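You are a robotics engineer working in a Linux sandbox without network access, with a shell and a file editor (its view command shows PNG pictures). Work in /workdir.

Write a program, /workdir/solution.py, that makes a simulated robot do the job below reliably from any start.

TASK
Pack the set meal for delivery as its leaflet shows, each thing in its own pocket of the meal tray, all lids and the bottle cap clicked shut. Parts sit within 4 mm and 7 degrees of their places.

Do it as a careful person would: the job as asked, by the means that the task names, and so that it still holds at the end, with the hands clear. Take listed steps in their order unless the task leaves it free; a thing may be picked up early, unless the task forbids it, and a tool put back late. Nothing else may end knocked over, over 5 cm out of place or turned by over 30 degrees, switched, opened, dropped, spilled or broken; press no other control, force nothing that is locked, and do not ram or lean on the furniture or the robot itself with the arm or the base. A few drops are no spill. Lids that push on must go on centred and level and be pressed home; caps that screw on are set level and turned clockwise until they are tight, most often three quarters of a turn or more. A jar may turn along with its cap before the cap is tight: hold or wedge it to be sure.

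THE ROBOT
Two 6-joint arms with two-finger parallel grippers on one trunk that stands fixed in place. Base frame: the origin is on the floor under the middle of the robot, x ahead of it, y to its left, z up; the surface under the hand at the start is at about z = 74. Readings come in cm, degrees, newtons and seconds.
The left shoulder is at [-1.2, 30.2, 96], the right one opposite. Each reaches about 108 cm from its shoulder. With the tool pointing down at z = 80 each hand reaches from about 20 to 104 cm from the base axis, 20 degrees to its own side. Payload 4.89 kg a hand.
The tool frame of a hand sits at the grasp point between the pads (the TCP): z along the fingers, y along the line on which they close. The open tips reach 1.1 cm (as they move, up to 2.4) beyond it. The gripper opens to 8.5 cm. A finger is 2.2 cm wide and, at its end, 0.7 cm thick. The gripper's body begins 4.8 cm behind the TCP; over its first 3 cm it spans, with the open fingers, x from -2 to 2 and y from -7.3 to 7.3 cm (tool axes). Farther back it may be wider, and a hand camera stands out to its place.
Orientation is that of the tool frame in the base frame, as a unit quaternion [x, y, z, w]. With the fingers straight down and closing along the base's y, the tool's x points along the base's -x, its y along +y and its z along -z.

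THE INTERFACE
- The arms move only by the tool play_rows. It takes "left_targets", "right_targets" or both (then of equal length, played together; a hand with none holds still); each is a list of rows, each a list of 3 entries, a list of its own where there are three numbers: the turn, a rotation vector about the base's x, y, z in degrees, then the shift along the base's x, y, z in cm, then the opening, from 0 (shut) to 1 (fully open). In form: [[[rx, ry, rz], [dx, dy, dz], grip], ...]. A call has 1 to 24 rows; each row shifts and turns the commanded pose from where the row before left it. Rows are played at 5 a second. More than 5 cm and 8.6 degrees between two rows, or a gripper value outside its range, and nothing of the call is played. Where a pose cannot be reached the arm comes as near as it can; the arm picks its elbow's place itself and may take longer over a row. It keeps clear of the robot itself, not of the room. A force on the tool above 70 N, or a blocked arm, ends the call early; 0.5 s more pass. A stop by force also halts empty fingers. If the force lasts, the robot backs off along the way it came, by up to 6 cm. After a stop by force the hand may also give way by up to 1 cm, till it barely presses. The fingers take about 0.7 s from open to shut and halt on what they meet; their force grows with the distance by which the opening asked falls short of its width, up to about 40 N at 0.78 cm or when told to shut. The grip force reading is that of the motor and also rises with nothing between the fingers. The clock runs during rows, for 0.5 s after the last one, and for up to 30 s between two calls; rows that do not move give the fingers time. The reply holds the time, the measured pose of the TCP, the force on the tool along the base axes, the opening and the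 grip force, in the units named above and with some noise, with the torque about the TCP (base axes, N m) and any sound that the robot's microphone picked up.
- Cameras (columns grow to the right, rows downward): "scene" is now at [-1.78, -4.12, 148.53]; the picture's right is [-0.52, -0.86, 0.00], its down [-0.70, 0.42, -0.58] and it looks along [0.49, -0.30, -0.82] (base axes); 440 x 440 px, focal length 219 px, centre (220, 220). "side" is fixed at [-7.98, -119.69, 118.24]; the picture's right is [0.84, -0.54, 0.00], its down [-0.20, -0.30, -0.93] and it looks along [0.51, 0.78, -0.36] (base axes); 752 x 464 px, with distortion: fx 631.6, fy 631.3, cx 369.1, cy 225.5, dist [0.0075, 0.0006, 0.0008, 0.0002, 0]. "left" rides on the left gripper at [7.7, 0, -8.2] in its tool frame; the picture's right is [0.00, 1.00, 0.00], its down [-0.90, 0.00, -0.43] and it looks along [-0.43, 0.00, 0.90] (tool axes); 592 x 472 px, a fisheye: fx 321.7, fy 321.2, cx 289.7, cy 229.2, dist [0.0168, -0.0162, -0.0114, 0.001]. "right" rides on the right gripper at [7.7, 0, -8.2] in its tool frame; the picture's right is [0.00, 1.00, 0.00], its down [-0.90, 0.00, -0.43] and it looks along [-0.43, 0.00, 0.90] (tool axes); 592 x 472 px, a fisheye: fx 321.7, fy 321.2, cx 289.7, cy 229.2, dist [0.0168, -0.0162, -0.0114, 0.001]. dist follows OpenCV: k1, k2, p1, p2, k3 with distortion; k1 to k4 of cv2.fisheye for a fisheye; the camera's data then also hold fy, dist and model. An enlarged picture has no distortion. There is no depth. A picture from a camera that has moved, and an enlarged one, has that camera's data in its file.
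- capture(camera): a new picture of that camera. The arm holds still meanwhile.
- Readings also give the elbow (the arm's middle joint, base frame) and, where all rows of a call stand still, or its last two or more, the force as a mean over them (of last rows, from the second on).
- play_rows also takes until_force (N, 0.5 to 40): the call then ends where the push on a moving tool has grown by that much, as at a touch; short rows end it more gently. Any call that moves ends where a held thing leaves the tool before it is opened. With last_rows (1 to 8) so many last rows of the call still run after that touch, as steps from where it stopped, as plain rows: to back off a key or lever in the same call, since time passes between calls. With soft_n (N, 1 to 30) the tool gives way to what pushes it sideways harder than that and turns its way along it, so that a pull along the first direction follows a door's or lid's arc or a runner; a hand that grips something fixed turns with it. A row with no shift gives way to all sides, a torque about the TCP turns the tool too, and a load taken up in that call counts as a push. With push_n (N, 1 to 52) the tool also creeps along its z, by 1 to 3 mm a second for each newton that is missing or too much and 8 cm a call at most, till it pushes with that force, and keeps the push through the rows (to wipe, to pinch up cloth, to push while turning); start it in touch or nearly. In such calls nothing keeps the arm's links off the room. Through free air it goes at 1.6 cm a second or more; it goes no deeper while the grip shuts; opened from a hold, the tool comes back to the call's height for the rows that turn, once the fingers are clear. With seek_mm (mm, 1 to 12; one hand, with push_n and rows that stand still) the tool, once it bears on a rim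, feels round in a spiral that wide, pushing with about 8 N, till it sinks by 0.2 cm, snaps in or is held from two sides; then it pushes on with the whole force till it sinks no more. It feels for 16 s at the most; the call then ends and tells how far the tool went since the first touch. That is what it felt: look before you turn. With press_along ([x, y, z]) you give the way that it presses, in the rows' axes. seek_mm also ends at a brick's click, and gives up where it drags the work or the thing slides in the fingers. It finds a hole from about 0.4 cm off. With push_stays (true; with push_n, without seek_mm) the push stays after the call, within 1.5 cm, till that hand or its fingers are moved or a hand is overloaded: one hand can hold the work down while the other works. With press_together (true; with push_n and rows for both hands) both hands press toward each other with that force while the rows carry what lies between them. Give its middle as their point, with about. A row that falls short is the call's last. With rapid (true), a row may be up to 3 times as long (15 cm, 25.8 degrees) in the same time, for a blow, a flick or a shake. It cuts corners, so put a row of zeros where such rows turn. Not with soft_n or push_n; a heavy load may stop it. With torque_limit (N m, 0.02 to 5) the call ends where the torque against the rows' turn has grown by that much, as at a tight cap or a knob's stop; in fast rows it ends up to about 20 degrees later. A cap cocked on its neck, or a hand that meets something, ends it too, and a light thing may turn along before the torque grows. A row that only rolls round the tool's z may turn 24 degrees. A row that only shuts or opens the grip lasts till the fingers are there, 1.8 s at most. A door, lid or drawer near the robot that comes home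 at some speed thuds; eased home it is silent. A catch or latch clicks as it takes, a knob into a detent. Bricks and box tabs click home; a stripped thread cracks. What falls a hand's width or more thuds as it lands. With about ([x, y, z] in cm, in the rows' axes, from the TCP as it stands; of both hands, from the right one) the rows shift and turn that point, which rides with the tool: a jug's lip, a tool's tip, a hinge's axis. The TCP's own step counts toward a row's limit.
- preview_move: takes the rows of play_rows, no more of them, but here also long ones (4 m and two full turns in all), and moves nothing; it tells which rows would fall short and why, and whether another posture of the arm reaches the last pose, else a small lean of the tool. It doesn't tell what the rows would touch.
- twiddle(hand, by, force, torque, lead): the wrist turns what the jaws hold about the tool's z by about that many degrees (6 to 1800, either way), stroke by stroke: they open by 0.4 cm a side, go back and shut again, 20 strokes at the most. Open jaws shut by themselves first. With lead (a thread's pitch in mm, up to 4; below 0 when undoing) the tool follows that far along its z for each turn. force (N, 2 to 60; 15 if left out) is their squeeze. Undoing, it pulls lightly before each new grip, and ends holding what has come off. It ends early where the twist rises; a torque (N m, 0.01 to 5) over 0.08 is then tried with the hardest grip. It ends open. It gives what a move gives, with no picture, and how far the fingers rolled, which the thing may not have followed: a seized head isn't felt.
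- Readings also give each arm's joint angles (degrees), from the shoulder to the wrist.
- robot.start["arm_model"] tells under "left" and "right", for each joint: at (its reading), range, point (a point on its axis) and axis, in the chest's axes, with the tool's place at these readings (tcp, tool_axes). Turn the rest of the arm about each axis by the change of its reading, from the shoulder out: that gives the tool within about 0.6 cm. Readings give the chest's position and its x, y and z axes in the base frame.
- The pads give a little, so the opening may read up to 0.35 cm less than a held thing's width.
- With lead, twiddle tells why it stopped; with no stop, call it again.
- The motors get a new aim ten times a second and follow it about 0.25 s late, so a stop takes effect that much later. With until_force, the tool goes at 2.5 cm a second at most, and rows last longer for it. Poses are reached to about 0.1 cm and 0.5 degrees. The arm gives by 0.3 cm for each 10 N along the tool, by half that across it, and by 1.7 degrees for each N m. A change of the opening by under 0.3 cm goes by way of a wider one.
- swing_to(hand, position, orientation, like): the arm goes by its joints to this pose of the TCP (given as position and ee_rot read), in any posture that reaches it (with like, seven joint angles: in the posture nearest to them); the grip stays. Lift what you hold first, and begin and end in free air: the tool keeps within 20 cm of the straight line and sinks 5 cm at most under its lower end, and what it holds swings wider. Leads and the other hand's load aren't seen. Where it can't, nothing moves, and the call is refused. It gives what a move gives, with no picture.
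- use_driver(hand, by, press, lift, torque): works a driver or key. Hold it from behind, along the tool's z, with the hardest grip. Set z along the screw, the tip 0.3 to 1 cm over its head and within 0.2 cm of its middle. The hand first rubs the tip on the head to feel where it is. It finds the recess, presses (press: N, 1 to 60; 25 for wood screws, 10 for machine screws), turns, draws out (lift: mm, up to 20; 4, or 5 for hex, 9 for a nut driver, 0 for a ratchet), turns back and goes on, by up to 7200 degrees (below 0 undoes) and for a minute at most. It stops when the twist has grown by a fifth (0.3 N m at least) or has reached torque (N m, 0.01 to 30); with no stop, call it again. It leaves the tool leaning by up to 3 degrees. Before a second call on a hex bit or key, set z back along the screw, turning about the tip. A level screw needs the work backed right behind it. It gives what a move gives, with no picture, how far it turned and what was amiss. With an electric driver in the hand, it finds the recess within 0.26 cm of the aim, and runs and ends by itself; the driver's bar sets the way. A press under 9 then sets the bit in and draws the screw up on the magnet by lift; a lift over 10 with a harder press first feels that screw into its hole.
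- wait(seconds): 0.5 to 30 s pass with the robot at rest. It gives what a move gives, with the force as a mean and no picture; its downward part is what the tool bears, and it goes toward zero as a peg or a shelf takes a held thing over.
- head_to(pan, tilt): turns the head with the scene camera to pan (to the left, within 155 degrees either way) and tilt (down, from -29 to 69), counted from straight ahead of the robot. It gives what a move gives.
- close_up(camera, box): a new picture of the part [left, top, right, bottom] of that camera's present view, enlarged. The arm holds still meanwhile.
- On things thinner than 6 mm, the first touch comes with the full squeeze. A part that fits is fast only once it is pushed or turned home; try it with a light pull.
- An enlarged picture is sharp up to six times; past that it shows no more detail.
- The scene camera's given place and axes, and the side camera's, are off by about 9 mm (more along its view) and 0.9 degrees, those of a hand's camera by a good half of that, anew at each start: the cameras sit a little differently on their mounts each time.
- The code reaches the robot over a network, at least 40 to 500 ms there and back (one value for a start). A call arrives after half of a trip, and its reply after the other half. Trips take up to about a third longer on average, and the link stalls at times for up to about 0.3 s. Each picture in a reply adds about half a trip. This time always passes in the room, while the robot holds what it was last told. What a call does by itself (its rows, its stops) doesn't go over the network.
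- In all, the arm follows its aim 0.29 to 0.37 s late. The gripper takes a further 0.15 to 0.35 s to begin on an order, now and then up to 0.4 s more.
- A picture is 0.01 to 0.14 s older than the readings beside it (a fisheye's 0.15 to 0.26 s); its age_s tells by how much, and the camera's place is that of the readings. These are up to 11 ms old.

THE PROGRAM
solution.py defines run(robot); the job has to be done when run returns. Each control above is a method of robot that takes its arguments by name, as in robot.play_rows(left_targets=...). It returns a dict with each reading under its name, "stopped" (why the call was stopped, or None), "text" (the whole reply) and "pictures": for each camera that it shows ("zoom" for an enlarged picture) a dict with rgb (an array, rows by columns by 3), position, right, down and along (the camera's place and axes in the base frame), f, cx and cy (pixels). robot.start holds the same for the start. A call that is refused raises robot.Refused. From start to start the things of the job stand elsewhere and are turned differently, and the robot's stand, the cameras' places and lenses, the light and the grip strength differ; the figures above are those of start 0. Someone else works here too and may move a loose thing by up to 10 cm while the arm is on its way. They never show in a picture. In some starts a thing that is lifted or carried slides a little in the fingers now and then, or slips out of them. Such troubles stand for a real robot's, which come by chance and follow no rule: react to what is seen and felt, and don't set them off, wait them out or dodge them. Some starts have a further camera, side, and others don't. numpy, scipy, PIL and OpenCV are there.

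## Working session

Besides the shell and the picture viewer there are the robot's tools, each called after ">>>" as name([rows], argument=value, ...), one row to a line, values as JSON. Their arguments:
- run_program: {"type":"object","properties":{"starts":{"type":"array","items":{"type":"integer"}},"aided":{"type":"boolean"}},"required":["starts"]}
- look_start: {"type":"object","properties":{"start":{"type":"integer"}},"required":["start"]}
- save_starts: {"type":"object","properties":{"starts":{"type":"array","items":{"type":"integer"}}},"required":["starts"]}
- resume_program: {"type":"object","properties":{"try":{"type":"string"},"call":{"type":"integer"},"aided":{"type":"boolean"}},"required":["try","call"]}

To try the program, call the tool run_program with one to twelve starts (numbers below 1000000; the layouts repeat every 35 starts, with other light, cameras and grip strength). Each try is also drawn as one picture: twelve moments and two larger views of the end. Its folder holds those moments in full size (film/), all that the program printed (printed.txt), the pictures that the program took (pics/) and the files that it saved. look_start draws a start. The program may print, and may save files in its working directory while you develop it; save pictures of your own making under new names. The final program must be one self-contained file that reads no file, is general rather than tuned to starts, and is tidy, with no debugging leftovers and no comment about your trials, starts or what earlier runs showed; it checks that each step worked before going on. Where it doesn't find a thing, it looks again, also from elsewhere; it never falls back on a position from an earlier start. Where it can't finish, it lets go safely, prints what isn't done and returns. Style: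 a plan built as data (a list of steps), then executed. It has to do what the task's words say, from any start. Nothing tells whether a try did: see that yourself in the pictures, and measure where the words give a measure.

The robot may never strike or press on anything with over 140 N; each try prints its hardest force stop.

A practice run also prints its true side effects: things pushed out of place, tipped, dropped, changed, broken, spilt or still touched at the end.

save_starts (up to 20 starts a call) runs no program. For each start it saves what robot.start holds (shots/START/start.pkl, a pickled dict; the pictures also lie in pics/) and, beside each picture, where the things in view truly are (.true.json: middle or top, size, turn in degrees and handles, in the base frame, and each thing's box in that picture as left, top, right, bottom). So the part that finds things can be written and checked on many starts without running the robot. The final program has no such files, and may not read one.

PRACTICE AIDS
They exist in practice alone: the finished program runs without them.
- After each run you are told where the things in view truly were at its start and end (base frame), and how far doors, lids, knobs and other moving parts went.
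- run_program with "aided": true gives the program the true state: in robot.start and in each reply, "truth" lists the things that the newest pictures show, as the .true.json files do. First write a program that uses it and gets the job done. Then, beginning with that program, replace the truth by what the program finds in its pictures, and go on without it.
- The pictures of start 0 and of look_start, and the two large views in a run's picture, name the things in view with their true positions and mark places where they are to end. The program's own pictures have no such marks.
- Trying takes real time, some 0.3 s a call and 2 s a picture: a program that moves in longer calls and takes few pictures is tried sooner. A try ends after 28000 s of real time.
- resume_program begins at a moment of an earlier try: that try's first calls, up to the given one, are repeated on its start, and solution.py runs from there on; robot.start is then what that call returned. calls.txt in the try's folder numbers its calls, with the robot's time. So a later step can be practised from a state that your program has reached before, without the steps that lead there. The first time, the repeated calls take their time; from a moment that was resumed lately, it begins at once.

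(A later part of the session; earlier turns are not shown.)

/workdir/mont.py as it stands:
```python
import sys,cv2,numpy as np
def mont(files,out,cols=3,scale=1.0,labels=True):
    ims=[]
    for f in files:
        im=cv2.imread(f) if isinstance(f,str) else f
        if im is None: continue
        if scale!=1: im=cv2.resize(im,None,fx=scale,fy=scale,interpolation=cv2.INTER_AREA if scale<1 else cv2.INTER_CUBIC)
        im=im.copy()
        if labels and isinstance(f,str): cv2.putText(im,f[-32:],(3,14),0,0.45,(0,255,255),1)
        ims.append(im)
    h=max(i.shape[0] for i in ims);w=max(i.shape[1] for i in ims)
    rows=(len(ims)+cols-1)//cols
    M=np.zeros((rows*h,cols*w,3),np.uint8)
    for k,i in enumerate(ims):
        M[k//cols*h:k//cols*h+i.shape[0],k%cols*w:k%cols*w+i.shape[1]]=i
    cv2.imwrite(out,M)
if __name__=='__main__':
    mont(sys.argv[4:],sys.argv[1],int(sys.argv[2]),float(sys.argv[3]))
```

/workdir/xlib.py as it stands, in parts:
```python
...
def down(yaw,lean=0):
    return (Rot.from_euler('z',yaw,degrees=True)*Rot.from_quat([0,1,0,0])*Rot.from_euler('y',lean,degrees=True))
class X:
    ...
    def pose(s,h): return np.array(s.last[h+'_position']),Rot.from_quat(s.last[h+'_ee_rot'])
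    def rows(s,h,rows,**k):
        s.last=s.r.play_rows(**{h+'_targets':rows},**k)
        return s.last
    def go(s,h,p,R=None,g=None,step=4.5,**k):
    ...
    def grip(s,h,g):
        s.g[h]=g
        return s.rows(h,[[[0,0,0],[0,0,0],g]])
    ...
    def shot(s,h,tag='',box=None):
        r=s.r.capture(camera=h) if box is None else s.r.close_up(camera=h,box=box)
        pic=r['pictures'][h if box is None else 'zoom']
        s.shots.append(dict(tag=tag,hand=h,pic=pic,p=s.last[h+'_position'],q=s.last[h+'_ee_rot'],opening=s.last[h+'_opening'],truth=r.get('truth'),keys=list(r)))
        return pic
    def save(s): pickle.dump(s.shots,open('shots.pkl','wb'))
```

View /tmp/m.png

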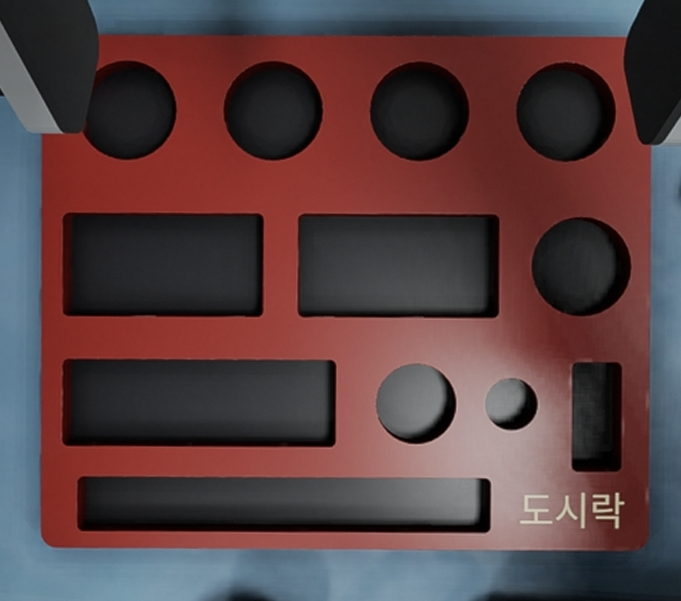

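```bash
cd /workdir; cat > cal0.py <<'E'
import pickle,cv2,numpy as np
from scipy.spatial.transform import Rotation as Rot
from scipy.optimize import least_squares
from scipy.ndimage import map_coordinates,gaussian_filter1d
class Cam:
    def __init__(s,pic,c=np.zeros(9)):
        s.pic=pic
        R=np.stack([pic['right'],pic['down'],pic['along']],1); U,_,V=np.linalg.svd(R);R=U@V
        s.p=pic['position']+R@c[:3]; s.R=R@Rot.from_rotvec(c[3:6],degrees=True).as_matrix()
        s.f=np.array([pic['f'],pic.get('fy',pic['f'])])*(1+c[6]/100); s.c=np.array([pic['cx'],pic['cy']])-0.5+(c[7:9] if 'dist' in pic else 0)
        s.k=pic.get('dist')
    def poly(s,t):
        k=s.k;t2=t*t; return 1+t2*(k[0]+t2*(k[1]+t2*(k[2]+t2*k[3])))
    def proj(s,P):
        Q=(P-s.p)@s.R; r=np.hypot(Q[...,0],Q[...,1])+1e-9
        if s.k is None: m=1/Q[...,2]
        else: t=np.arctan2(r,Q[...,2]); m=t*s.poly(t)/r
        return Q[...,:2]*m[...,None]*s.f+s.c
    def back(s,uv,z):
        q=(uv-s.c)/s.f
        if s.k is None: d=np.c_[q,np.ones(len(q))]
        else:
            r=np.linalg.norm(q,axis=1)+1e-9;t=r.copy()
            for _ in range(8): t=r/s.poly(t)
            d=np.c_[q*(np.sin(t)/r)[:,None],np.cos(t)]
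        d=d@s.R.T
        return s.p+d*((z-s.p[2])/d[:,2])[:,None]
M=np.array([[-10.8,8.85,4.85,4.85,1],[-3.6,8.85,4.85,4.85,1],[3.6,8.85,4.85,4.85,1],[10.8,8.85,4.85,4.85,1],[11.6,1.25,4.85,4.85,1],
[-8.9,1.3,9.85,5.05,0],[2.6,1.3,9.85,5.05,0],[-7.1,-5.45,13.3,4.25,0],[3.5,-5.5,4,4,1],[8.2,-5.5,2.6,2.6,1],[12.3,-6.1,2.5,5.45,0],[-2.85,-10.4,20.3,2.6,0],[0,0,30,25.3,0]])
def outline(m,step=0.4):
    x,y,w,h,rd=m
    if rd:
        a=np.linspace(0,2*np.pi,int(np.pi*w/step),endpoint=False);n=np.c_[np.cos(a),np.sin(a)];return n*w/2+[x,y],n
    P=[];N=[];mg=1.2 if w>25 else .5
    for n,l,o in(((1,0),h,w),((-1,0),h,w),((0,1),w,h),((0,-1),w,h)):
        t=np.arange(-l/2+mg,l/2-mg+1e-6,step);n=np.array(n,float)
        P.append(n*o/2+t[:,None]*[-n[1],n[0]]+[x,y]);N.append(np.tile(n,(len(t),1)))
    return np.vstack(P),np.vstack(N)
def R2(a): a=np.radians(a);return np.array([[np.cos(a),-np.sin(a)],[np.sin(a),np.cos(a)]])
def measure(cam,T,M,rng):
    out=[]
    im=cam.pic['rgb'].astype(float)
    for i,m in enumerate(M):
        P,N=outline(m); t=np.arange(-rng,rng+1e-6,0.02)
        Q=(P[:,None]+N[:,None]*t[None,:,None])@R2(T[2]).T+T[:2]
        uv=cam.proj(np.concatenate([Q,np.full(Q.shape[:2]+(1,),T[3])],-1))
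        pr=np.stack([map_coordinates(im[...,c],[uv[...,1],uv[...,0]],order=3,mode='nearest') for c in range(3)],-1)
        sg=-1 if i==12 else 1
        g=gaussian_filter1d(pr,2,axis=1,order=1)
        e=sg*g[...,0] if i<12 else np.linalg.norm(g,axis=-1)
        k=e.argmax(1);r=np.arange(len(k))
        side=pr[:,-1] if i<12 else pr[:,0]
        ok=(k>1)&(k<len(t)-2)&(e[r,k]>1.0)&(side[:,0]>1.3*side[:,1])&(side[:,0]>50)&(uv[r,k].min(1)>3)&(uv[r,k,0]<im.shape[1]-3)&(uv[r,k,1]<im.shape[0]-3)
        if i==12: ok&=((N@R2(T[2]).T)*(cam.p[:2]-Q[:,len(t)//2])).sum(1)<0
        out.append(np.c_[uv[r,k],N,np.full(len(k),i)][ok])
    return np.vstack(out)
def resid(cam,T,M,o):
    q=(cam.back(o[:,:2],T[3])[:,:2]-T[:2])@R2(T[2]); m=M[o[:,4].astype(int)];q=q-m[:,:2]
    return np.where(m[:,4]>0,np.linalg.norm(q,axis=1)-m[:,2]/2,(q*o[:,2:4]).sum(1)-(np.abs(o[:,2:4])*m[:,2:4]).sum(1)/2)
if __name__=='__main__':
  S=pickle.load(open('runs/004_start1/shots.pkl','rb'))
  np.set_printoptions(precision=3,suppress=True,linewidth=150)
  for free in (1,0):
    pics=[s['pic'] for s in S[:7]]
    x=np.r_[np.zeros(9),63.2,5.6,-89,75.6,M[:12,:4].ravel()]
    def un(x):
        m=M.copy();m[:12,:4]=x[13:].reshape(12,4);m[m[:,4]>0,3]=m[m[:,4]>0,2];return x[:9],x[9:13],m
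    x0=x.copy()
    for it,rng in enumerate((0.9,0.6,0.4,0.25,0.2,0.2)):
        c,T,m=un(x); O=[measure(Cam(p,c),T,m,rng) for p in pics]
        sig=np.r_[[1]*6,[3 if free else 1e-3]*3,5,5,5,1 if free else 1e-3,[0.5 if it>1 else 1e-3]*48]
        def f(x):
            c,T,m=un(x); return np.r_[np.concatenate([resid(Cam(p,c),T,m,o) for p,o in zip(pics,O)])/0.03,(x-x0)/sig*0.5]
        x=least_squares(f,x,loss='soft_l1',x_scale=sig).x
    c,T,m=un(x);print(c,T);print(m[:,:4]) if not free else 0
    print([(len(o),round(1.48*np.median(np.abs(resid(Cam(p,c),T,m,o))),3)) for p,o in zip(pics,O)])
E
time python3 cal0.py
```

```text
[ 0.297 -0.232  0.524  0.339  0.081 -0.349  0.05  -0.077 -0.182] [ 62.834   5.907 -88.91   75.544]
[(754, np.float64(0.03)), (767, np.float64(0.023)), (805, np.float64(0.029)), (730, np.float64(0.029)), (826, np.float64(0.029)), (706, np.float64(0.03)), (759, np.float64(0.029))]
[ 0.303 -0.222  0.54   0.338  0.084 -0.322  0.    -0.001 -0.054] [ 62.835   5.907 -88.938  75.543]
[[-10.805   8.959   4.859   4.859]
 [ -3.597   8.959   4.855   4.855]
 [  3.605   8.957   4.857   4.857]
 [ 10.809   8.956   4.85    4.85 ]
 [ 11.61    1.353   4.855   4.855]
 [ -9.001   1.348   9.887   5.063]
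 [  2.614   1.349   9.873   5.085]
 [ -7.198  -5.455  13.492   4.28 ]
 [  3.502  -5.451   3.931   3.931]
 [  8.209  -5.447   2.532   2.532]
 [ 12.413  -6.053   2.429   5.386]
 [ -2.999 -10.456  20.394   2.686]
 [  0.      0.     30.     25.3  ]]
[(754, np.float64(0.03)), (767, np.float64(0.029)), (805, np.float64(0.029)), (730, np.float64(0.029)), (826, np.float64(0.029)), (706, np.float64(0.03)), (759, np.float64(0.029))]
real	1m1.273s
user	1m10.338s
sys	0m0.636s
```

```bash
cd /workdir; cat > e2.py <<'E'
def run(robot):
    x=X(robot); h='left'
    def st(tag,t):
        p,R=x.pose(h); print(tag,x.last['time_s'],(p-t).round(2),(R*down(0).inv()).as_rotvec(degrees=True).round(2))
    cmd=x.pose(h)[0]
    for d in ([-4,0,-2],[0,4,0],[3,-3,2],[0,0,-4]):
        d=np.array(d,float); cmd=cmd+3*d
        x.rows(h,[[[0,0,0],d.tolist(),1]]*3); st('moved',cmd)
        x.last=robot.wait(seconds=0.5); st(' wait',cmd)
        x.last=robot.wait(seconds=0.5); st(' wait',cmd)
        x.rows(h,[[[0,0,0],[0,0,0],1]]); st(' zero',cmd)
        x.rows(h,[[[0,0,0],[0,0,0],1]]); st(' zero',cmd)
    for i in range(6):
        cmd=cmd+[0.05,0,0]; x.rows(h,[[[0,0,0],[0.05,0,0],1]]); st(' small',cmd)
    for d in ([-4,0,2],[0,-4,0],[3,3,-2]):
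        d=np.array(d,float); cmd=cmd+2*d
        x.rows(h,[[[0,0,0],(d*k).tolist(),1] for k in (.3,.7,.7,.2,.1,0)]); st('eased',cmd)
        x.last=robot.wait(seconds=0.5); st(' wait',cmd)
        for i in range(3):
            e=cmd-x.pose(h)[0]; x.rows(h,[[[0,0,0],e.tolist(),1]]); st(' corr',cmd)
    print(robot.preview_move(left_targets=[[[0,0,0],[60,0,0],1]]))
    print(robot.preview_move(left_targets=[[[0,0,0],[-35,10,-10],1],[[0,0,170],[0,0,0],1],[[0,0,60],[0,0,0],1]]))
E
cat xlib.py e2.py > solution.py
```

```text
(no output)
```

>>> run_program(starts=[1], aided=true)

```text
start 1: the program ran to its end; ended at 44 s after 43 calls; force stops 0; side effects: none; picture: runs/005_start1/film.png
truly, at the start (base frame, cm): meal tray middle [62.9, 5.8, 74.8], turned -89.0 degrees; kimchi cup middle [55.7, 38.3, 75.9], turned -65.0 degrees; pickled radish cup middle [46.9, 28.6, 75.9], turned -57.0 degrees; spinach cup middle [65.2, 37.8, 75.9], turned -94.0 degrees; braised bean cup middle [44.6, 9.4, 75.9], turned 39.0 degrees; carrot salad cup middle [47.2, 38.7, 75.9], turned -94.0 degrees; rice tub middle [67.7, -17.7, 75.9], turned 66.0 degrees; rolled omelette tub middle [45.4, -22.1, 75.9], turned -102.0 degrees; foil rice roll middle [45.2, -8.0, 75.9], turned -92.0 degrees; yoghurt drink middle [88.0, 45.1, 77.7], turned -88.0 degrees; soy sauce bottle middle [43.2, 46.1, 76.5], turned 162.0 degrees; seaweed packet middle [50.8, -36.5, 76.2], turned -31.0 degrees; cutlery box middle [76.5, -25.8, 75.1], turned 90.0 degrees; round lid middle [69.7, 29.2, 74.5], turned -118.0 degrees; round lid middle [79.9, 32.6, 74.5], turned -27.0 degrees; round lid middle [76.0, 45.4, 74.5], turned 118.0 degrees
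truly, at the end (base frame, cm): meal tray middle [62.9, 5.8, 74.8], turned -89.0 degrees; kimchi cup middle [55.7, 38.3, 75.9], turned -65.0 degrees; pickled radish cup middle [46.9, 28.6, 75.9], turned -57.0 degrees; spinach cup middle [65.2, 37.8, 75.9], turned -94.0 degrees; braised bean cup middle [44.6, 9.4, 75.9], turned 39.0 degrees; carrot salad cup middle [47.2, 38.7, 75.9], turned -94.0 degrees; rice tub middle [67.7, -17.7, 75.9], turned 66.0 degrees; rolled omelette tub middle [45.4, -22.1, 75.9], turned -102.0 degrees; foil rice roll middle [45.2, -8.0, 75.9], turned -92.0 degrees; yoghurt drink middle [88.0, 45.1, 77.7], turned -88.0 degrees; soy sauce bottle middle [43.2, 46.1, 76.5], turned 162.0 degrees; seaweed packet middle [50.8, -36.5, 76.2], turned -31.0 degrees; cutlery box middle [76.5, -25.8, 75.1], turned 90.0 degrees; round lid middle [69.7, 29.2, 74.5], turned -118.0 degrees; round lid middle [79.9, 32.6, 74.5], turned -27.0 degrees; round lid middle [76.0, 45.4, 74.5], turned 118.0 degrees
 1, 2, 3 (row 1: the arm would meet the robot's body; short by 7.9 cm and 0.0 degrees; another posture of the arm reaches the last pose)", 'left hand would fall short': "row 1, 2, 3 (row 1: the arm would meet the robot's body; short by 7.9 cm and 0.0 degrees; another posture of the arm reaches the last pose)", 'truth': [{'name': 'meal tray', 'centre': [62.9, 5.8, 74.8], 'size': [30.0, 25.3, 1.6], 'yaw': -89.0, 'tilt': 0, 'foot_top_z': [74.0, 75.6]}, {'name': 'kimchi cup', 'centre': [55.7, 38.3, 75.9], 'size': [5.1, 5.1, 3.8], 'yaw': -65.0, 'tilt': 0, 'foot_top_z': [74.0, 77.8]}, {'name': 'pickled radish cup', 'centre': [46.9, 28.6, 75.9], 'size': [5.1, 5.1, 3.8], 'yaw': -57.0, 'tilt': 0, 'foot_top_z': [74.0, 77.8]}, {'name': 'spinach cup', 'centre': [65.2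, 37.8, 75.9], 'size': [5.1, 5.1, 3.8], 'yaw': -94.0, 'tilt': 0, 'foot_top_z': [74.0, 77.8]}, {'name': 'braised bean cup', 'centre': [44.6, 9.4, 75.9], 'size': [5.1, 5.1, 3.8], 'yaw': 39.0, 'tilt': 0, 'foot_top_z': [74.0, 77.8]}, {'name': 'carrot salad cup', 'centre': [47.2, 38.7, 75.9], 'size': [5.1, 5.1, 3.8], 'yaw': -94.0, 'tilt': 0, 'foot_top_z': [74.0, 77.8]}, {'name': 'rice tub', 'centre': [67.7, -17.7, 75.9], 'size': [10.0, 5.2, 3.8], 'yaw': 66.0, 'tilt': 0, 'foot_top_z': [74.0, 77.8]}, {'name': 'rolled omelette tub', 'centre': [45.4, -22.1, 75.9], 'size': [10.0, 5.2, 3.8], 'yaw': -102.0, 'tilt': 0, 'foot_top_z': [74.0, 77.8]}, {'name': 'foil rice roll', 'centre': [45.2, -8.0, 75.9], 'size': [12.8, 4.0, 3.8], 'yaw': -92.0, 'tilt': 0, 'foot_top_z': [74.0, 77.8]}, {'name': 'yoghurt drink', 'centre': [88.0, 45.1, 77.7], 'size': [3.8, 3.8, 7.5], 'yaw': -88.0, 'tilt': 0, 'foot_top_z': [74.0, 81.5]}, {'name': 'soy sauce bottle', 'centre': [43.2, 46.1, 76.5], 'size': [2.4, 2.4, 5.0], 'yaw': 162.0, 'tilt': 0, 'foot_top_z': [74.0, 79.0]}, {'name': 'seaweed packet', 'centre': [50.8, -36.5, 76.2], 'size': [2.2, 5.2, 4.5], 'yaw': -31.0, 'tilt': 0, 'foot_top_z': [74.0, 78.5]}, {'name': 'cutlery box', 'centre': [76.5, -25.8, 75.1], 'size': [20.0, 2.4, 2.2], 'yaw': 90.0, 'tilt': 0, 'foot_top_z': [74.0, 76.2]}, {'name': 'round lid', 'centre': [69.7, 29.2, 74.5], 'size': [5.7, 5.7, 1.0], 'yaw': -118.0, 'tilt': 0, 'foot_top_z': [74.0, 75.0]}, {'name': 'round lid', 'centre': [79.9, 32.6, 74.5], 'size': [5.7, 5.7, 1.0], 'yaw': -27.0, 'tilt': 0, 'foot_top_z': [74.0, 75.0]}, {'name': 'round lid', 'centre': [76.0, 45.4, 74.5], 'size': [5.7, 5.7, 1.0], 'yaw': 118.0, 'tilt': 0, 'foot_top_z': [74.0, 75.0]}], 'pictures': {}}
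```

```bash
cd /workdir; cut -c1-900 runs/005_start1/printed.txt | head -42
```

```text
moved 1.3 [-0.09  0.06 -0.27] [ 0.   -0.23  0.11]
 wait 2.4 [-0.05  0.05 -0.27] [0.   0.   0.11]
 wait 3.5 [-0.06  0.05 -0.27] [0.   0.   0.11]
 zero 4.3 [-0.06  0.05 -0.27] [0.   0.   0.11]
 zero 5.2 [-0.06  0.05 -0.27] [0.   0.   0.11]
moved 6.5 [ 0.08  0.27 -0.1 ] [-0.23  0.    0.  ]
 wait 7.6 [ 0.09  0.22 -0.1 ] [0.   0.   0.11]
 wait 8.7 [ 0.09  0.22 -0.1 ] [0.   0.   0.11]
 zero 9.6 [ 0.09  0.22 -0.1 ] [0.   0.   0.11]
 zero 10.5 [ 0.09  0.22 -0.1 ] [0.   0.   0.11]
moved 11.8 [-0.07 -0.05 -0.06] [0.23 0.11 0.  ]
 wait 12.9 [-0.08 -0.03 -0.06] [0.   0.   0.11]
 wait 13.9 [-0.08 -0.03 -0.06] [0.   0.   0.11]
 zero 14.8 [-0.08 -0.03 -0.06] [0.   0.   0.11]
 zero 15.8 [-0.08 -0.03 -0.06] [0.   0.   0.11]
moved 17.1 [0.09 0.04 0.07] [0.   0.11 0.  ]
 wait 18.2 [0.09 0.03 0.06] [0. 0. 0.]
 wait 19.3 [0.09 0.03 0.06] [0. 0. 0.]
 zero 20.2 [0.09 0.03 0.06] [0. 0. 0.]
 zero 21.1 [0.09 0.03 0.06] [0. 0. 0.]
 small 22.0 [0.04 0.03 0.06] [0. 0. 0.]
 small 22.9 [ 0.03 -0.05  0.03] [0. 0. 0.]
 small 23.8 [ 0.05 -0.06  0.05] [0. 0. 0.]
 small 24.7 [ 0.   -0.06  0.04] [0. 0. 0.]
 small 25.6 [ 0.06 -0.04  0.05] [0. 0. 0.]
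 small 26.5 [ 0.11 -0.02  0.05] [0. 0. 0.]
eased 28.4 [ 0.03 -0.16 -0.02] [0.   0.   0.11]
 wait 29.5 [ 0.02 -0.15 -0.01] [0. 0. 0.]
 corr 30.4 [-0.09  0.03 -0.03] [0. 0. 0.]
 corr 31.2 [0.05 0.06 0.08] [0. 0. 0.]
 corr 32.1 [ 0.04  0.06 -0.02] [0. 0. 0.]
eased 34.0 [ 0.01  0.08 -0.04] [0. 0. 0.]
 wait 35.1 [ 0.01  0.08 -0.04] [0. 0. 0.]
 corr 36.0 [ 0.02 -0.03  0.03] [0. 0. 0.]
 corr 37.0 [-0.07 -0.03 -0.06] [0. 0. 0.]
 corr 37.9 [0.01 0.09 0.05] [0. 0. 0.]
eased 39.8 [0.1  0.01 0.02] [0. 0. 0.]
 wait 40.9 [0.1  0.01 0.02] [0. 0. 0.]
 corr 41.8 [ 0.01 -0.01  0.02] [0. 0. 0.]
 corr 42.6 [ 0.02 -0.01  0.03] [0. 0. 0.]
 corr 43.5 [-0.09 -0.03  0.05] [0. 0. 0.]
{'stopped': None, 'text': 'left hand would fall short: row 1 (row 1: joint 3 at its end (1 is at the shoulder); short by 23.2 cm and 0.0 degrees; no clear posture reaches the last pose from here)', 'left hand would fall short': 'row 1 (row 1: joint 3 at its end (1 is at the shoulder); short by 23.2 cm and 0.0 degrees; no clear posture reaches the last pose from here)', 'truth': [{'name': 'meal tray', 'centre': [62.9, 5.8, 74.8], 'size': [30.0, 25.3, 1.6], 'yaw': -89.0, 'tilt': 0, 'foot_top_z': [74.0, 75.6]}, {'name': 'kimchi cup', 'centre': [55.7, 38.3, 75.9], 'size': [5.1, 5.1, 3.8], 'yaw': -65.0, 'tilt': 0, 'foot_top_z': [74.0, 77.8]}, {'name': 'pickled radish cup', 'centre': [46.9, 28.6, 75.9], 'size': [5.1, 5.1, 3.8], 'yaw': -57.0, 'tilt': 0, 'foot_top_z': [74.0, 77.8]}, {'name': 'spinach cup', 'centre': [65.2, 37.8, 75.9], 'size': [5.1, 5.1, 3.8], 'yaw': -94.0, 'tilt': 0, 'foot_top_
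```

```bash
cd /workdir; cat >> xlib.py <<'E'
    def fine(s,h,p,R=None,tol=0.05):
        s.go(h,p,R)
        for i in range(4):
            e=np.array(p)-s.pose(h)[0]
            if np.hypot(*e[:2])<tol and abs(e[2])<0.1: break
            s.go(h,p,R)
    def brief(s,h,tag=''):
        r=s.last
        print(tag,r['time_s'],r[h+'_position'],'F',r[h+'_wrist_force'],'T',r[h+'_wrist_torque'],'o',r[h+'_opening'],r[h+'_finger_force'],[l[:150] for l in r['text'].split('\n') if not l.startswith(('left_','right_','left j','right j','chest','head','time_s'))],[k for k in r if k not in s.r.start and 'joints' not in k])
    def tr(s,name,near=None):
        r=s.r.capture(camera='scene')
        for t in r['truth']:
            if name in t['name']: print('   truth',t['name'],t['centre'],t['yaw'],t['tilt'],t['foot_top_z'])
def tip(w): return np.interp(w,[0,0.85,2.1,3.42,4.73,5.94,7.24,8.52],[2.42,2.43,2.40,2.33,2.15,1.91,1.58,1.08])
E
cat > e3.py <<'E'
def run(robot):
    x=X(robot); h='left'
    a=np.radians(-88.94); Rm=np.array([[np.cos(a),-np.sin(a)],[np.sin(a),np.cos(a)]])
    W=lambda u,v: Rm@[u,v]+[62.87,5.85]
    for name,c,lid,pk,off in (('kimchi',[55.7,38.3],[69.7,29.2],W(-10.8,8.95),0),('radish',[46.9,28.6],[79.9,32.6],W(-3.6,8.95),0.25)):
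        x.g[h]=0.8
        x.fine(h,[*c,82],down(0)); x.shot(h,'above')
        x.fine(h,[*c,75.7+tip(5)]); x.brief(h,'at'); x.grip(h,0); x.brief(h,'grip'); x.shot(h,'gripped')
        x.go(h,[*c,85]); x.brief(h,'lift')
        pk2=pk+[off,0]
        x.go(h,[*pk2,85]); x.fine(h,[*pk2,80]); x.shot(h,'hover'); x.tr(name)
        for i in range(12):
            r=x.rows(h,[[[0,0,0],[0,0,-0.2],0]]); x.brief(h,' dn')
            if r[h+'_wrist_force'][2]>20: break
        x.tr(name)
        x.grip(h,0.72); x.brief(h,'open'); x.go(h,[*pk,85]); x.tr(name)
        x.g[h]=0.85
        x.go(h,[*lid,85]);x.fine(h,[*lid,74.15+tip(5.7)]); x.grip(h,0); x.brief(h,'grip lid')
        x.go(h,[*lid,85]); x.go(h,[*pk2,85]); x.fine(h,[*pk2,81.5]); x.shot(h,'hoverlid'); x.fine(h,[*pk2,80.5]); x.tr('lid')
        for i in range(16):
            r=x.rows(h,[[[0,0,0],[0,0,-0.15],0]]); x.brief(h,' dn')
            if r[h+'_wrist_force'][2]>35: break
        x.tr('lid')
        x.grip(h,0.8); x.go(h,[*pk,85]); x.tr('lid');x.tr(name); x.shot(h,'done')
    x.save()
    print('\n'*5+' '*3000)
E
cat xlib.py e3.py > solution.py
```

```text
(no output)
```

>>> run_program(starts=[1], aided=true)

```text
start 1: the program ran to its end; ended at 123 s after 133 calls; force stops 0; side effects: none; picture: runs/006_start1/film.png
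truly, at the start (base frame, cm): meal tray middle [62.9, 5.8, 74.8], turned -89.0 degrees; kimchi cup middle [55.7, 38.3, 75.9], turned -65.0 degrees; pickled radish cup middle [46.9, 28.6, 75.9], turned -57.0 degrees; spinach cup middle [65.2, 37.8, 75.9], turned -94.0 degrees; braised bean cup middle [44.6, 9.4, 75.9], turned 39.0 degrees; carrot salad cup middle [47.2, 38.7, 75.9], turned -94.0 degrees; rice tub middle [67.7, -17.7, 75.9], turned 66.0 degrees; rolled omelette tub middle [45.4, -22.1, 75.9], turned -102.0 degrees; foil rice roll middle [45.2, -8.0, 75.9], turned -92.0 degrees; yoghurt drink middle [88.0, 45.1, 77.7], turned -88.0 degrees; soy sauce bottle middle [43.2, 46.1, 76.5], turned 162.0 degrees; seaweed packet middle [50.8, -36.5, 76.2], turned -31.0 degrees; cutlery box middle [76.5, -25.8, 75.1], turned 90.0 degrees; round lid middle [69.7, 29.2, 74.5], turned -118.0 degrees; round lid middle [79.9, 32.6, 74.5], turned -27.0 degrees; round lid middle [76.0, 45.4, 74.5], turned 118.0 degrees
truly, at the end (base frame, cm): meal tray middle [63.1, 5.8, 74.8], turned -89.0 degrees; kimchi cup middle [71.9, 16.9, 76.3], turned -67.0 degrees; pickled radish cup middle [72.2, 9.6, 76.3], turned -56.0 degrees; spinach cup middle [65.2, 37.8, 75.9], turned -94.0 degrees; braised bean cup middle [44.6, 9.4, 75.9], turned 39.0 degrees; carrot salad cup middle [47.2, 38.7, 75.9], turned -94.0 degrees; rice tub middle [67.7, -17.7, 75.9], turned 66.0 degrees; rolled omelette tub middle [45.4, -22.1, 75.9], turned -102.0 degrees; foil rice roll middle [45.2, -8.0, 75.9], turned -92.0 degrees; yoghurt drink middle [88.0, 45.1, 77.7], turned -88.0 degrees; soy sauce bottle middle [43.2, 46.1, 76.5], turned 162.0 degrees; seaweed packet middle [50.8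, -36.5, 76.2], turned -31.0 degrees; cutlery box middle [76.5, -25.8, 75.1], turned 90.0 degrees; round lid middle [71.9, 16.9, 77.9], turned -119.0 degrees; round lid middle [72.2, 9.6, 77.9], turned -27.0 degrees; round lid middle [76.0, 45.4, 74.5], turned 118.0 degrees
```

```bash
cd /workdir; cut -c1-260 runs/006_start1/printed.txt | grep -v '76.0, 45.4' | sed 's/ \[\] \[\]//' | grep -v '^ *$'
```

```text
at 5.7 [55.72, 38.29, 77.75] F [0.0, -1.0, 0.2] T [0.02, -0.01, 0.02] o 6.81 0.2
grip 7.8 [55.73, 38.29, 77.79] F [-0.3, 0.2, -0.4] T [-0.01, 0.02, 0.0] o 5.07 43.8 [] ['left_mean force', 'right_mean force']
lift 9.0 [55.53, 38.15, 84.94] F [0.7, -0.6, 0.1] T [0.0, 0.0, -0.05] o 5.07 44.4
   truth kimchi cup [71.6, 16.8, 78.1] -65.0 0 [76.2, 80.0]
 dn 16.7 [71.6, 16.8, 79.73] F [-0.2, 0.2, -1.2] T [0.01, 0.01, 0.0] o 5.07 44.0
 dn 17.6 [71.67, 16.78, 79.5] F [-0.6, 0.2, -1.3] T [-0.01, -0.03, 0.02] o 5.07 43.8
 dn 18.5 [71.68, 16.77, 79.39] F [0.0, 0.9, -0.2] T [-0.02, -0.01, -0.01] o 5.07 43.9
 dn 19.4 [71.68, 16.8, 79.17] F [0.2, 0.8, 0.0] T [-0.04, 0.02, 0.0] o 5.07 44.0
 dn 20.3 [71.71, 16.79, 79.04] F [0.2, -0.4, -0.9] T [0.01, 0.0, 0.02] o 5.07 43.8
 dn 21.2 [71.68, 16.77, 78.81] F [-0.5, 0.4, -1.0] T [0.03, 0.0, -0.02] o 5.07 44.1
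 dn 22.1 [71.6, 16.77, 78.62] F [-0.2, 0.1, -0.9] T [-0.01, 0.05, -0.05] o 5.07 44.0
 dn 23.0 [71.57, 16.77, 78.38] F [-0.5, 0.7, -0.8] T [-0.03, -0.01, -0.02] o 5.07 43.8
 dn 23.9 [71.57, 16.77, 78.16] F [-0.4, -0.6, -0.5] T [-0.02, 0.05, 0.01] o 5.07 43.5
 dn 24.8 [71.58, 16.81, 78.15] F [-0.7, -1.7, 3.2] T [-0.08, 0.0, -0.01] o 5.07 43.9
 dn 25.8 [71.71, 16.78, 78.18] F [-1.7, 1.2, 6.6] T [-0.03, 0.05, -0.01] o 5.07 44.0
 dn 26.6 [71.71, 16.77, 78.18] F [0.1, 0.6, 9.9] T [-0.02, 0.03, 0.0] o 5.07 44.2
   truth kimchi cup [71.7, 16.8, 76.3] -65.0 0 [74.4, 78.2]
open 28.5 [71.7, 16.77, 78.19] F [0.0, -0.6, -1.0] T [0.03, 0.02, 0.03] o 6.15 0.0 [] ['left_mean force', 'right_mean force']
   truth kimchi cup [71.7, 16.8, 76.3] -65.0 0 [74.4, 78.2]
grip lid 35.3 [69.72, 29.16, 76.15] F [-0.1, -0.5, -0.6] T [-0.01, 0.0, -0.01] o 5.69 44.5 [] ['left_mean force', 'right_mean force']
   truth round lid [71.6, 16.9, 78.9] -118.0 1 [78.4, 79.5]
   truth round lid [79.9, 32.6, 74.5] -27.0 0 [74.0, 75.0]
 dn 46.7 [71.67, 16.84, 80.44] F [0.3, -0.5, 0.1] T [0.01, -0.01, -0.01] o 5.69 44.2
 dn 47.6 [71.66, 16.87, 80.3] F [-0.1, -0.1, 1.3] T [0.01, -0.05, 0.01] o 5.69 44.2
 dn 48.5 [71.67, 16.86, 80.28] F [-1.5, -0.4, 4.0] T [-0.05, -0.07, -0.02] o 5.69 44.3
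 dn 49.4 [71.63, 16.9, 80.27] F [2.1, -1.9, 6.4] T [-0.09, -0.14, -0.02] o 5.69 44.1
 dn 50.4 [71.64, 16.85, 80.2] F [0.4, 0.2, 9.7] T [-0.19, -0.16, 0.0] o 5.69 44.4
 dn 51.2 [71.64, 16.78, 80.19] F [0.8, -1.0, 10.8] T [-0.24, -0.12, 0.01] o 5.69 44.3
 dn 52.1 [71.66, 16.76, 80.16] F [-0.3, -1.6, 14.3] T [-0.34, -0.12, -0.03] o 5.69 44.6
 dn 53.0 [71.59, 16.85, 79.53] F [0.9, -0.8, 6.2] T [0.0, 0.12, 0.02] o 5.69 44.8 ['heard: snap'] ['heard']
 dn 53.9 [71.61, 16.85, 79.51] F [1.9, 1.1, 9.2] T [0.1, 0.11, -0.03] o 5.69 45.0
 dn 54.8 [71.62, 16.84, 79.49] F [1.0, 0.0, 12.4] T [0.11, 0.1, -0.04] o 5.69 44.7
 dn 55.7 [71.62, 16.84, 79.48] F [-0.4, 0.0, 16.0] T [0.08, 0.14, 0.04] o 5.69 44.4
 dn 56.6 [71.63, 16.83, 79.48] F [-0.4, 0.3, 19.9] T [0.09, 0.16, -0.01] o 5.69 44.8
 dn 57.5 [71.66, 16.82, 79.45] F [-1.8, 0.8, 21.0] T [0.04, 0.13, 0.01] o 5.69 44.8
 dn 58.4 [71.68, 16.81, 79.45] F [-2.7, 0.7, 24.1] T [0.11, 0.14, -0.05] o 5.69 45.0
 dn 59.3 [71.7, 16.81, 79.44] F [-3.3, 0.5, 27.2] T [0.13, 0.14, -0.02] o 5.69 43.9
 dn 60.2 [71.71, 16.78, 79.46] F [-3.1, 1.3, 30.7] T [0.13, 0.13, 0.0] o 5.69 44.6
   truth round lid [71.7, 16.8, 77.9] -119.0 0 [77.4, 78.4]
   truth round lid [79.9, 32.6, 74.5] -27.0 0 [74.0, 75.0]
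   truth round lid [71.7, 16.8, 77.9] -119.0 0 [77.4, 78.4]
   truth round lid [79.9, 32.6, 74.5] -27.0 0 [74.0, 75.0]
   truth kimchi cup [71.7, 16.8, 76.3] -67.0 0 [74.4, 78.2]
at 71.6 [46.89, 28.63, 77.78] F [0.0, 0.5, 0.2] T [0.0, -0.03, -0.02] o 6.76 0.1
grip 73.7 [46.89, 28.63, 77.81] F [-0.3, 1.2, -0.7] T [0.0, -0.02, 0.0] o 5.01 44.4 [] ['left_mean force', 'right_mean force']
lift 74.9 [46.78, 28.71, 84.96] F [0.5, -0.9, -1.5] T [0.05, 0.01, -0.01] o 5.01 44.6
   truth pickled radish cup [72.0, 9.6, 78.1] -57.0 0 [76.2, 80.0]
 dn 80.3 [72.03, 9.6, 79.74] F [-0.2, -0.1, -0.9] T [0.01, 0.02, -0.01] o 5.01 45.1
 dn 81.3 [72.05, 9.59, 79.4] F [-0.7, -0.5, -0.5] T [-0.01, 0.03, 0.01] o 5.01 44.9
 dn 82.2 [72.04, 9.59, 79.23] F [-0.5, 0.9, 0.2] T [0.01, 0.01, -0.01] o 5.01 44.7
 dn 83.0 [72.04, 9.61, 79.1] F [-0.2, 0.0, -1.2] T [-0.02, 0.0, 0.0] o 5.01 44.8
 dn 83.9 [72.02, 9.61, 78.89] F [-1.0, 0.3, -1.0] T [0.01, 0.04, 0.0] o 5.01 45.5
 dn 84.8 [72.01, 9.58, 78.65] F [-0.4, -0.2, 0.2] T [0.01, 0.03, -0.02] o 5.01 44.1
 dn 85.7 [71.98, 9.59, 78.43] F [-1.2, 0.5, -0.7] T [-0.04, 0.02, -0.02] o 5.01 44.9
 dn 86.6 [71.97, 9.6, 78.22] F [-0.3, 0.5, 0.4] T [-0.02, 0.01, -0.01] o 5.01 44.4
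 dn 87.5 [71.97, 9.6, 78.2] F [-0.9, 0.5, 3.1] T [0.0, 0.03, -0.01] o 5.01 45.5
 dn 88.5 [71.98, 9.6, 78.2] F [-2.1, 0.9, 6.5] T [0.04, 0.05, -0.01] o 5.01 44.8
 dn 89.5 [71.98, 9.59, 78.19] F [-3.4, 0.8, 9.7] T [0.01, 0.07, 0.03] o 5.01 44.8
 dn 90.3 [72.02, 9.55, 78.19] F [-4.7, 2.5, 14.7] T [0.09, 0.08, 0.04] o 5.01 44.8
   truth pickled radish cup [72.0, 9.6, 76.3] -57.0 0 [74.4, 78.2]
open 92.2 [72.04, 9.55, 78.22] F [-0.7, -0.5, -0.3] T [0.01, 0.01, -0.02] o 6.14 0.0 [] ['left_mean force', 'right_mean force']
   truth pickled radish cup [72.0, 9.6, 76.3] -57.0 0 [74.4, 78.2]
grip lid 99.5 [79.86, 32.6, 76.1] F [0.1, -0.1, -0.7] T [-0.04, 0.0, 0.0] o 5.73 44.1 [] ['left_mean force', 'right_mean force']
   truth round lid [71.8, 16.8, 77.9] -119.0 0 [77.4, 78.4]
   truth round lid [72.0, 9.6, 79.0] -27.0 0 [78.4, 79.5]
 dn 105.5 [71.99, 9.62, 80.33] F [0.0, 0.3, -0.7] T [-0.01, 0.0, -0.01] o 5.73 44.6
 dn 106.5 [71.99, 9.61, 80.29] F [0.3, -0.5, 2.1] T [-0.02, -0.01, 0.05] o 5.73 44.8
 dn 107.3 [72.01, 9.6, 80.27] F [-0.1, -0.6, 4.2] T [-0.07, -0.07, 0.01] o 5.73 44.6
 dn 108.2 [72.03, 9.57, 79.83] F [0.6, -0.2, -0.4] T [-0.01, 0.02, 0.03] o 5.73 44.7
 dn 109.1 [72.0, 9.57, 79.64] F [0.4, -0.5, 0.3] T [-0.03, 0.04, -0.02] o 5.73 44.6
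 dn 110.0 [72.01, 9.59, 79.6] F [-0.7, -0.3, 0.9] T [-0.01, -0.02, 0.02] o 5.73 44.4
 dn 110.9 [72.0, 9.64, 79.45] F [-0.6, -0.6, 1.9] T [-0.09, -0.07, 0.03] o 5.73 44.9 ['heard: snap'] ['heard']
 dn 111.8 [72.0, 9.64, 79.44] F [-1.5, -0.3, 6.5] T [-0.01, 0.01, 0.0] o 5.73 44.9
 dn 112.7 [71.99, 9.64, 79.44] F [0.9, 1.0, 7.8] T [-0.03, 0.0, -0.03] o 5.73 44.6
 dn 113.6 [71.99, 9.63, 79.43] F [-1.6, 0.9, 11.7] T [0.02, 0.0, -0.01] o 5.73 44.9
 dn 114.5 [72.0, 9.62, 79.43] F [-0.8, 0.7, 13.9] T [0.04, 0.04, -0.01] o 5.73 44.9
 dn 115.4 [72.01, 9.61, 79.43] F [-1.7, 0.7, 16.2] T [0.02, 0.08, -0.03] o 5.73 44.8
 dn 116.3 [72.03, 9.59, 79.45] F [-2.4, 3.9, 20.7] T [0.05, 0.07, 0.0] o 5.73 44.7
 dn 117.2 [72.05, 9.58, 79.45] F [-3.6, 2.0, 22.4] T [0.05, 0.11, 0.02] o 5.73 44.9
 dn 118.1 [72.06, 9.57, 79.45] F [-4.4, 1.9, 26.7] T [0.02, 0.16, 0.05] o 5.73 44.3
 dn 119.0 [72.07, 9.55, 79.45] F [-6.4, 2.5, 31.3] T [0.05, 0.15, 0.03] o 5.73 44.6
   truth round lid [71.8, 16.8, 77.9] -119.0 0 [77.4, 78.4]
   truth round lid [72.1, 9.5, 77.9] -27.0 0 [77.4, 78.4]
   truth round lid [71.9, 16.9, 77.9] -119.0 0 [77.4, 78.4]
   truth round lid [72.2, 9.6, 77.9] -27.0 0 [77.4, 78.4]
   truth pickled radish cup [72.2, 9.6, 76.3] -56.0 0 [74.4, 78.2]
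```

```bash
cd /workdir; python3 - <<'E'
import pickle,cv2
from mont import mont
S=pickle.load(open('runs/006_start1/shots.pkl','rb'))
mont([S[i]['pic']['rgb'][:,:,::-1] for i in (0,1,2,3,4,8)],'/tmp/m.png',3)
E
```

```text
(no output)
```

View /tmp/m.png

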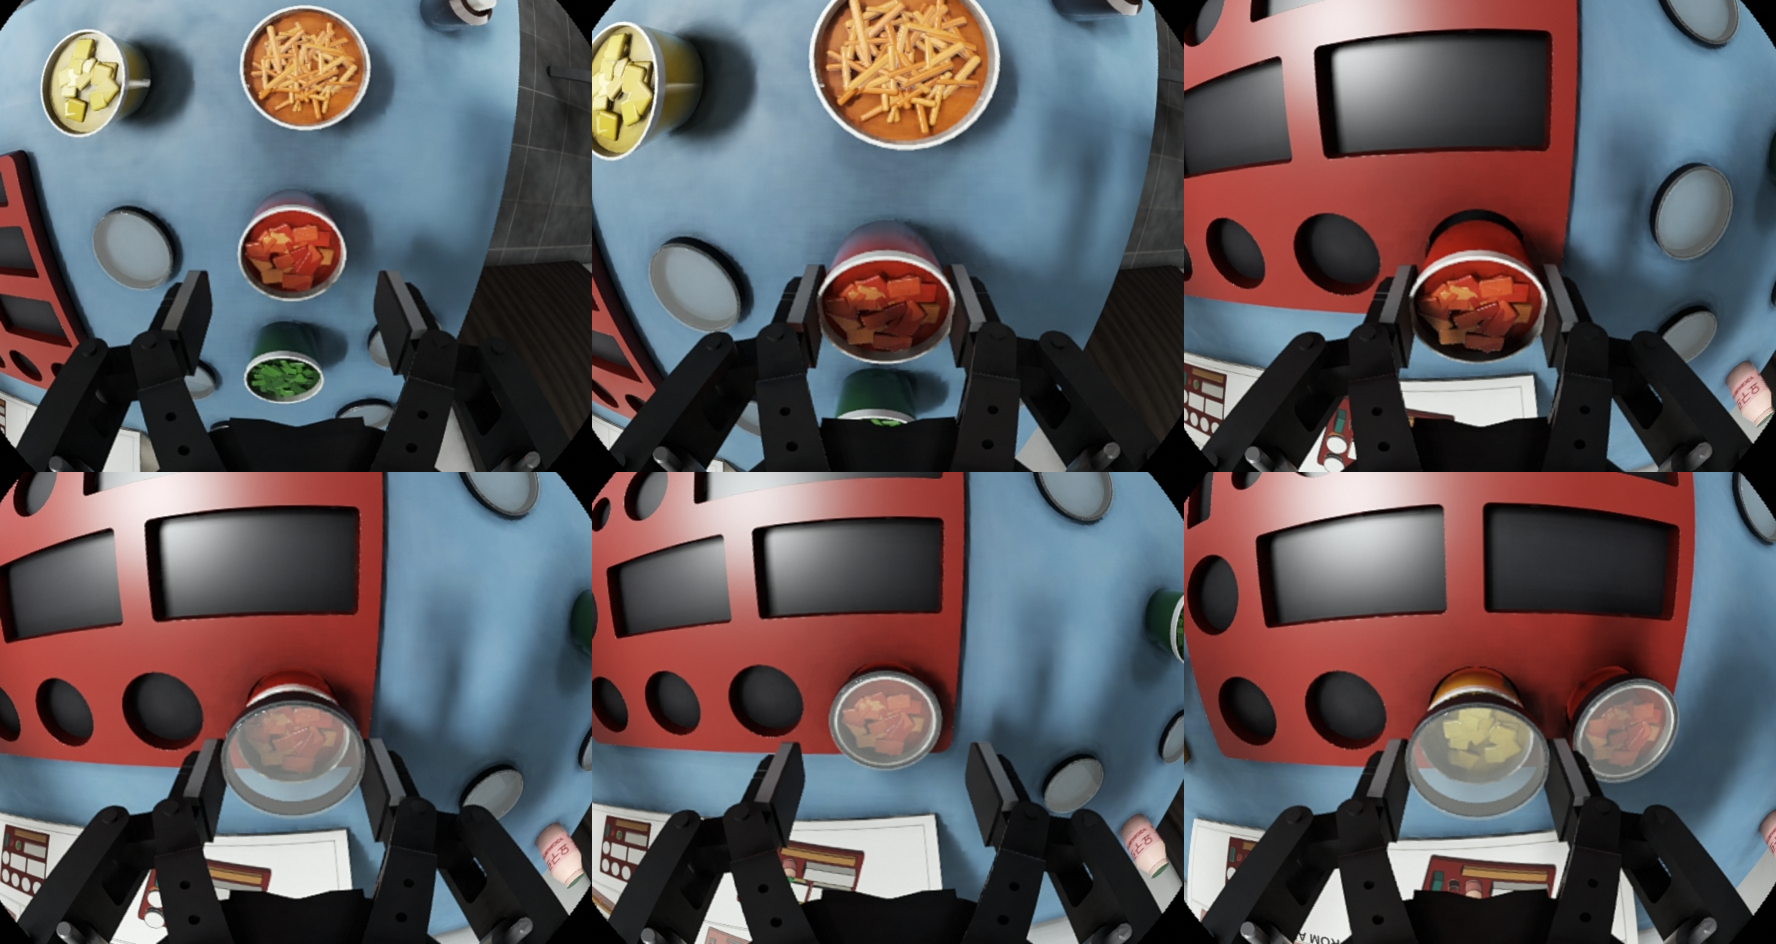

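```bash
cd /workdir; cat > truth.py <<'E'
import json,glob,numpy as np
def truth(i):
    T={}
    for f in glob.glob(f'shots/{i%35}/pics/*.true.json'):
        for t in json.load(open(f))['things']: T[(t['name'],tuple(t['centre']))]=t
    return list(T.values())
E
python3 - <<'E'
from truth import *
B={'L':np.array([6,42]),'R':np.array([6,-42])}
for i in range(20):
    T=truth(i); tr=[t for t in T if t['name']=='meal tray'][0]; c=np.array(tr['centre'][:2])
    s='%2d n%d tray L%.0f R%.0f |'%(i,len(T),*[np.linalg.norm(c-b) for b in B.values()])
    mx=0
    for t in T:
        p=np.array(t['centre'][:2]); d={k:np.linalg.norm(p-b) for k,b in B.items()}; mx=max(mx,np.linalg.norm(p-c))
        ok=[k for k in B if 30<d[k]<85 and np.linalg.norm(c-B[k])<85]
        if not ok: s+=' %s(L%.0f R%.0f)'%(t['name'][:7],d['L'],d['R'])
    print(s,'far %.0f'%mx)
E
cat > e4.py <<'E'
def run(robot):
    x=X(robot); h='right'
    x.go(h,[50,-42,100],down(0))
    p0,R0=x.pose(h)
    for z in (76.3,86,98):
      for lean in (0,20):
        for yaw in (0,90,-90,160):
            R=Rot.from_euler('y',lean,degrees=True)*down(yaw)
            w=(R*R0.inv()).as_rotvec(degrees=True)
            rows=[[w.tolist(),[0,0,0],1],[[0,0,0],(np.array([40,-42,z])-p0).tolist(),1]]+[[[0,0,0],[-1,0,0],1]]*20
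            t=robot.preview_move(right_targets=rows)['text']
            import re
            m=re.search(r'\(row (\d+): ([^;]*)',t)
            print(z,lean,yaw,(34-(int(m[1])-2),m[2]) if m else t)
    print(' '*3000)
E
cat xlib.py e4.py > solution.py
```

```text
 0 n16 tray L92 R45 | carrot (L86 R25) far 43
 1 n16 tray L67 R74 | far 47
 2 n16 tray L80 R77 | cutlery(L121 R90) far 44
 3 n16 tray L101 R44 | pickled(L81 R24) carrot (L73 R30) soy sau(L92 R23) far 43
 4 n16 tray L82 R78 | rolled (L121 R94) yoghurt(L86 R112) far 43
 5 n16 tray L107 R48 | far 43
 6 n16 tray L96 R47 | kimchi (L81 R28) far 46
 7 n16 tray L64 R68 | far 42
 8 n16 tray L94 R40 | seaweed(L94 R24) far 42
 9 n16 tray L84 R78 | yoghurt(L96 R115) far 48
10 n16 tray L69 R77 | rice tu(L106 R110) rolled (L109 R85) cutlery(L102 R100) far 46
11 n16 tray L76 R76 | cutlery(L105 R100) far 45
12 n16 tray L90 R42 | pickled(L77 R24) far 47
13 n16 tray L96 R41 | pickled(L78 R25) far 48
14 n16 tray L64 R60 | seaweed(L87 R29) far 41
15 n16 tray L83 R70 | rice tu(L107 R85) rolled (L123 R89) seaweed(L126 R86) cutlery(L118 R98) far 45
16 n16 tray L76 R75 | rolled (L112 R85) cutlery(L110 R102) far 48
17 n16 tray L68 R82 | rice tu(L92 R91) rolled (L102 R87) cutlery(L104 R105) far 45
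18 n16 tray L80 R76 | kimchi (L93 R122) far 50
19 n16 tray L79 R70 | cutlery(L117 R102) far 45
```

>>> run_program(starts=[3], aided=true)

```text
start 3: the program ran to its end; ended at 7 s after 25 calls; force stops 0; side effects: none; picture: runs/007_start3/film.png
truly, at the start (base frame, cm): meal tray middle [48.9, -49.3, 74.8], turned -90.0 degrees; kimchi cup middle [64.7, -8.8, 75.9], turned 168.0 degrees; pickled radish cup middle [29.3, -35.5, 75.9], turned 129.0 degrees; spinach cup middle [38.5, -18.0, 75.9], turned 150.0 degrees; braised bean cup middle [38.4, -27.9, 75.9], turned -168.0 degrees; carrot salad cup middle [31.2, -26.1, 75.9], turned 0.0 degrees; rice tub middle [52.6, -71.8, 75.9], turned -79.0 degrees; rolled omelette tub middle [42.7, -85.3, 75.9], turned 87.0 degrees; foil rice roll middle [28.5, -66.5, 75.9], turned -75.0 degrees; yoghurt drink middle [39.5, -7.8, 77.7], turned -155.0 degrees; soy sauce bottle middle [28.2, -47.5, 76.5], turned 162.0 degrees; seaweed packet middle [33.4, -80.9, 76.2], turned 86.0 degrees; cutlery box middle [75.8, -78.0, 75.1], turned 30.0 degrees; round lid middle [47.4, -28.8, 74.5], turned -73.0 degrees; round lid middle [61.8, -28.2, 74.5], turned -103.0 degrees; round lid middle [61.6, -18.6, 74.5], turned 114.0 degrees
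truly, at the end (base frame, cm): meal tray middle [48.9, -49.3, 74.8], turned -90.0 degrees; kimchi cup middle [64.7, -8.8, 75.9], turned 168.0 degrees; pickled radish cup middle [29.3, -35.5, 75.9], turned 129.0 degrees; spinach cup middle [38.5, -18.0, 75.9], turned 150.0 degrees; braised bean cup middle [38.4, -27.9, 75.9], turned -168.0 degrees; carrot salad cup middle [31.2, -26.1, 75.9], turned 0.0 degrees; rice tub middle [52.6, -71.8, 75.9], turned -79.0 degrees; rolled omelette tub middle [42.7, -85.3, 75.9], turned 87.0 degrees; foil rice roll middle [28.5, -66.5, 75.9], turned -75.0 degrees; yoghurt drink middle [39.5, -7.8, 77.7], turned -155.0 degrees; soy sauce bottle middle [28.2, -47.5, 76.5], turned 162.0 degrees; seaweed packet middle [33.4, -80.9, 76.2], turned 86.0 degrees; cutlery box middle [75.8, -78.0, 75.1], turned 30.0 degrees; round lid middle [47.4, -28.8, 74.5], turned -73.0 degrees; round lid middle [61.8, -28.2, 74.5], turned -103.0 degrees; round lid middle [61.6, -18.6, 74.5], turned 114.0 degrees
```

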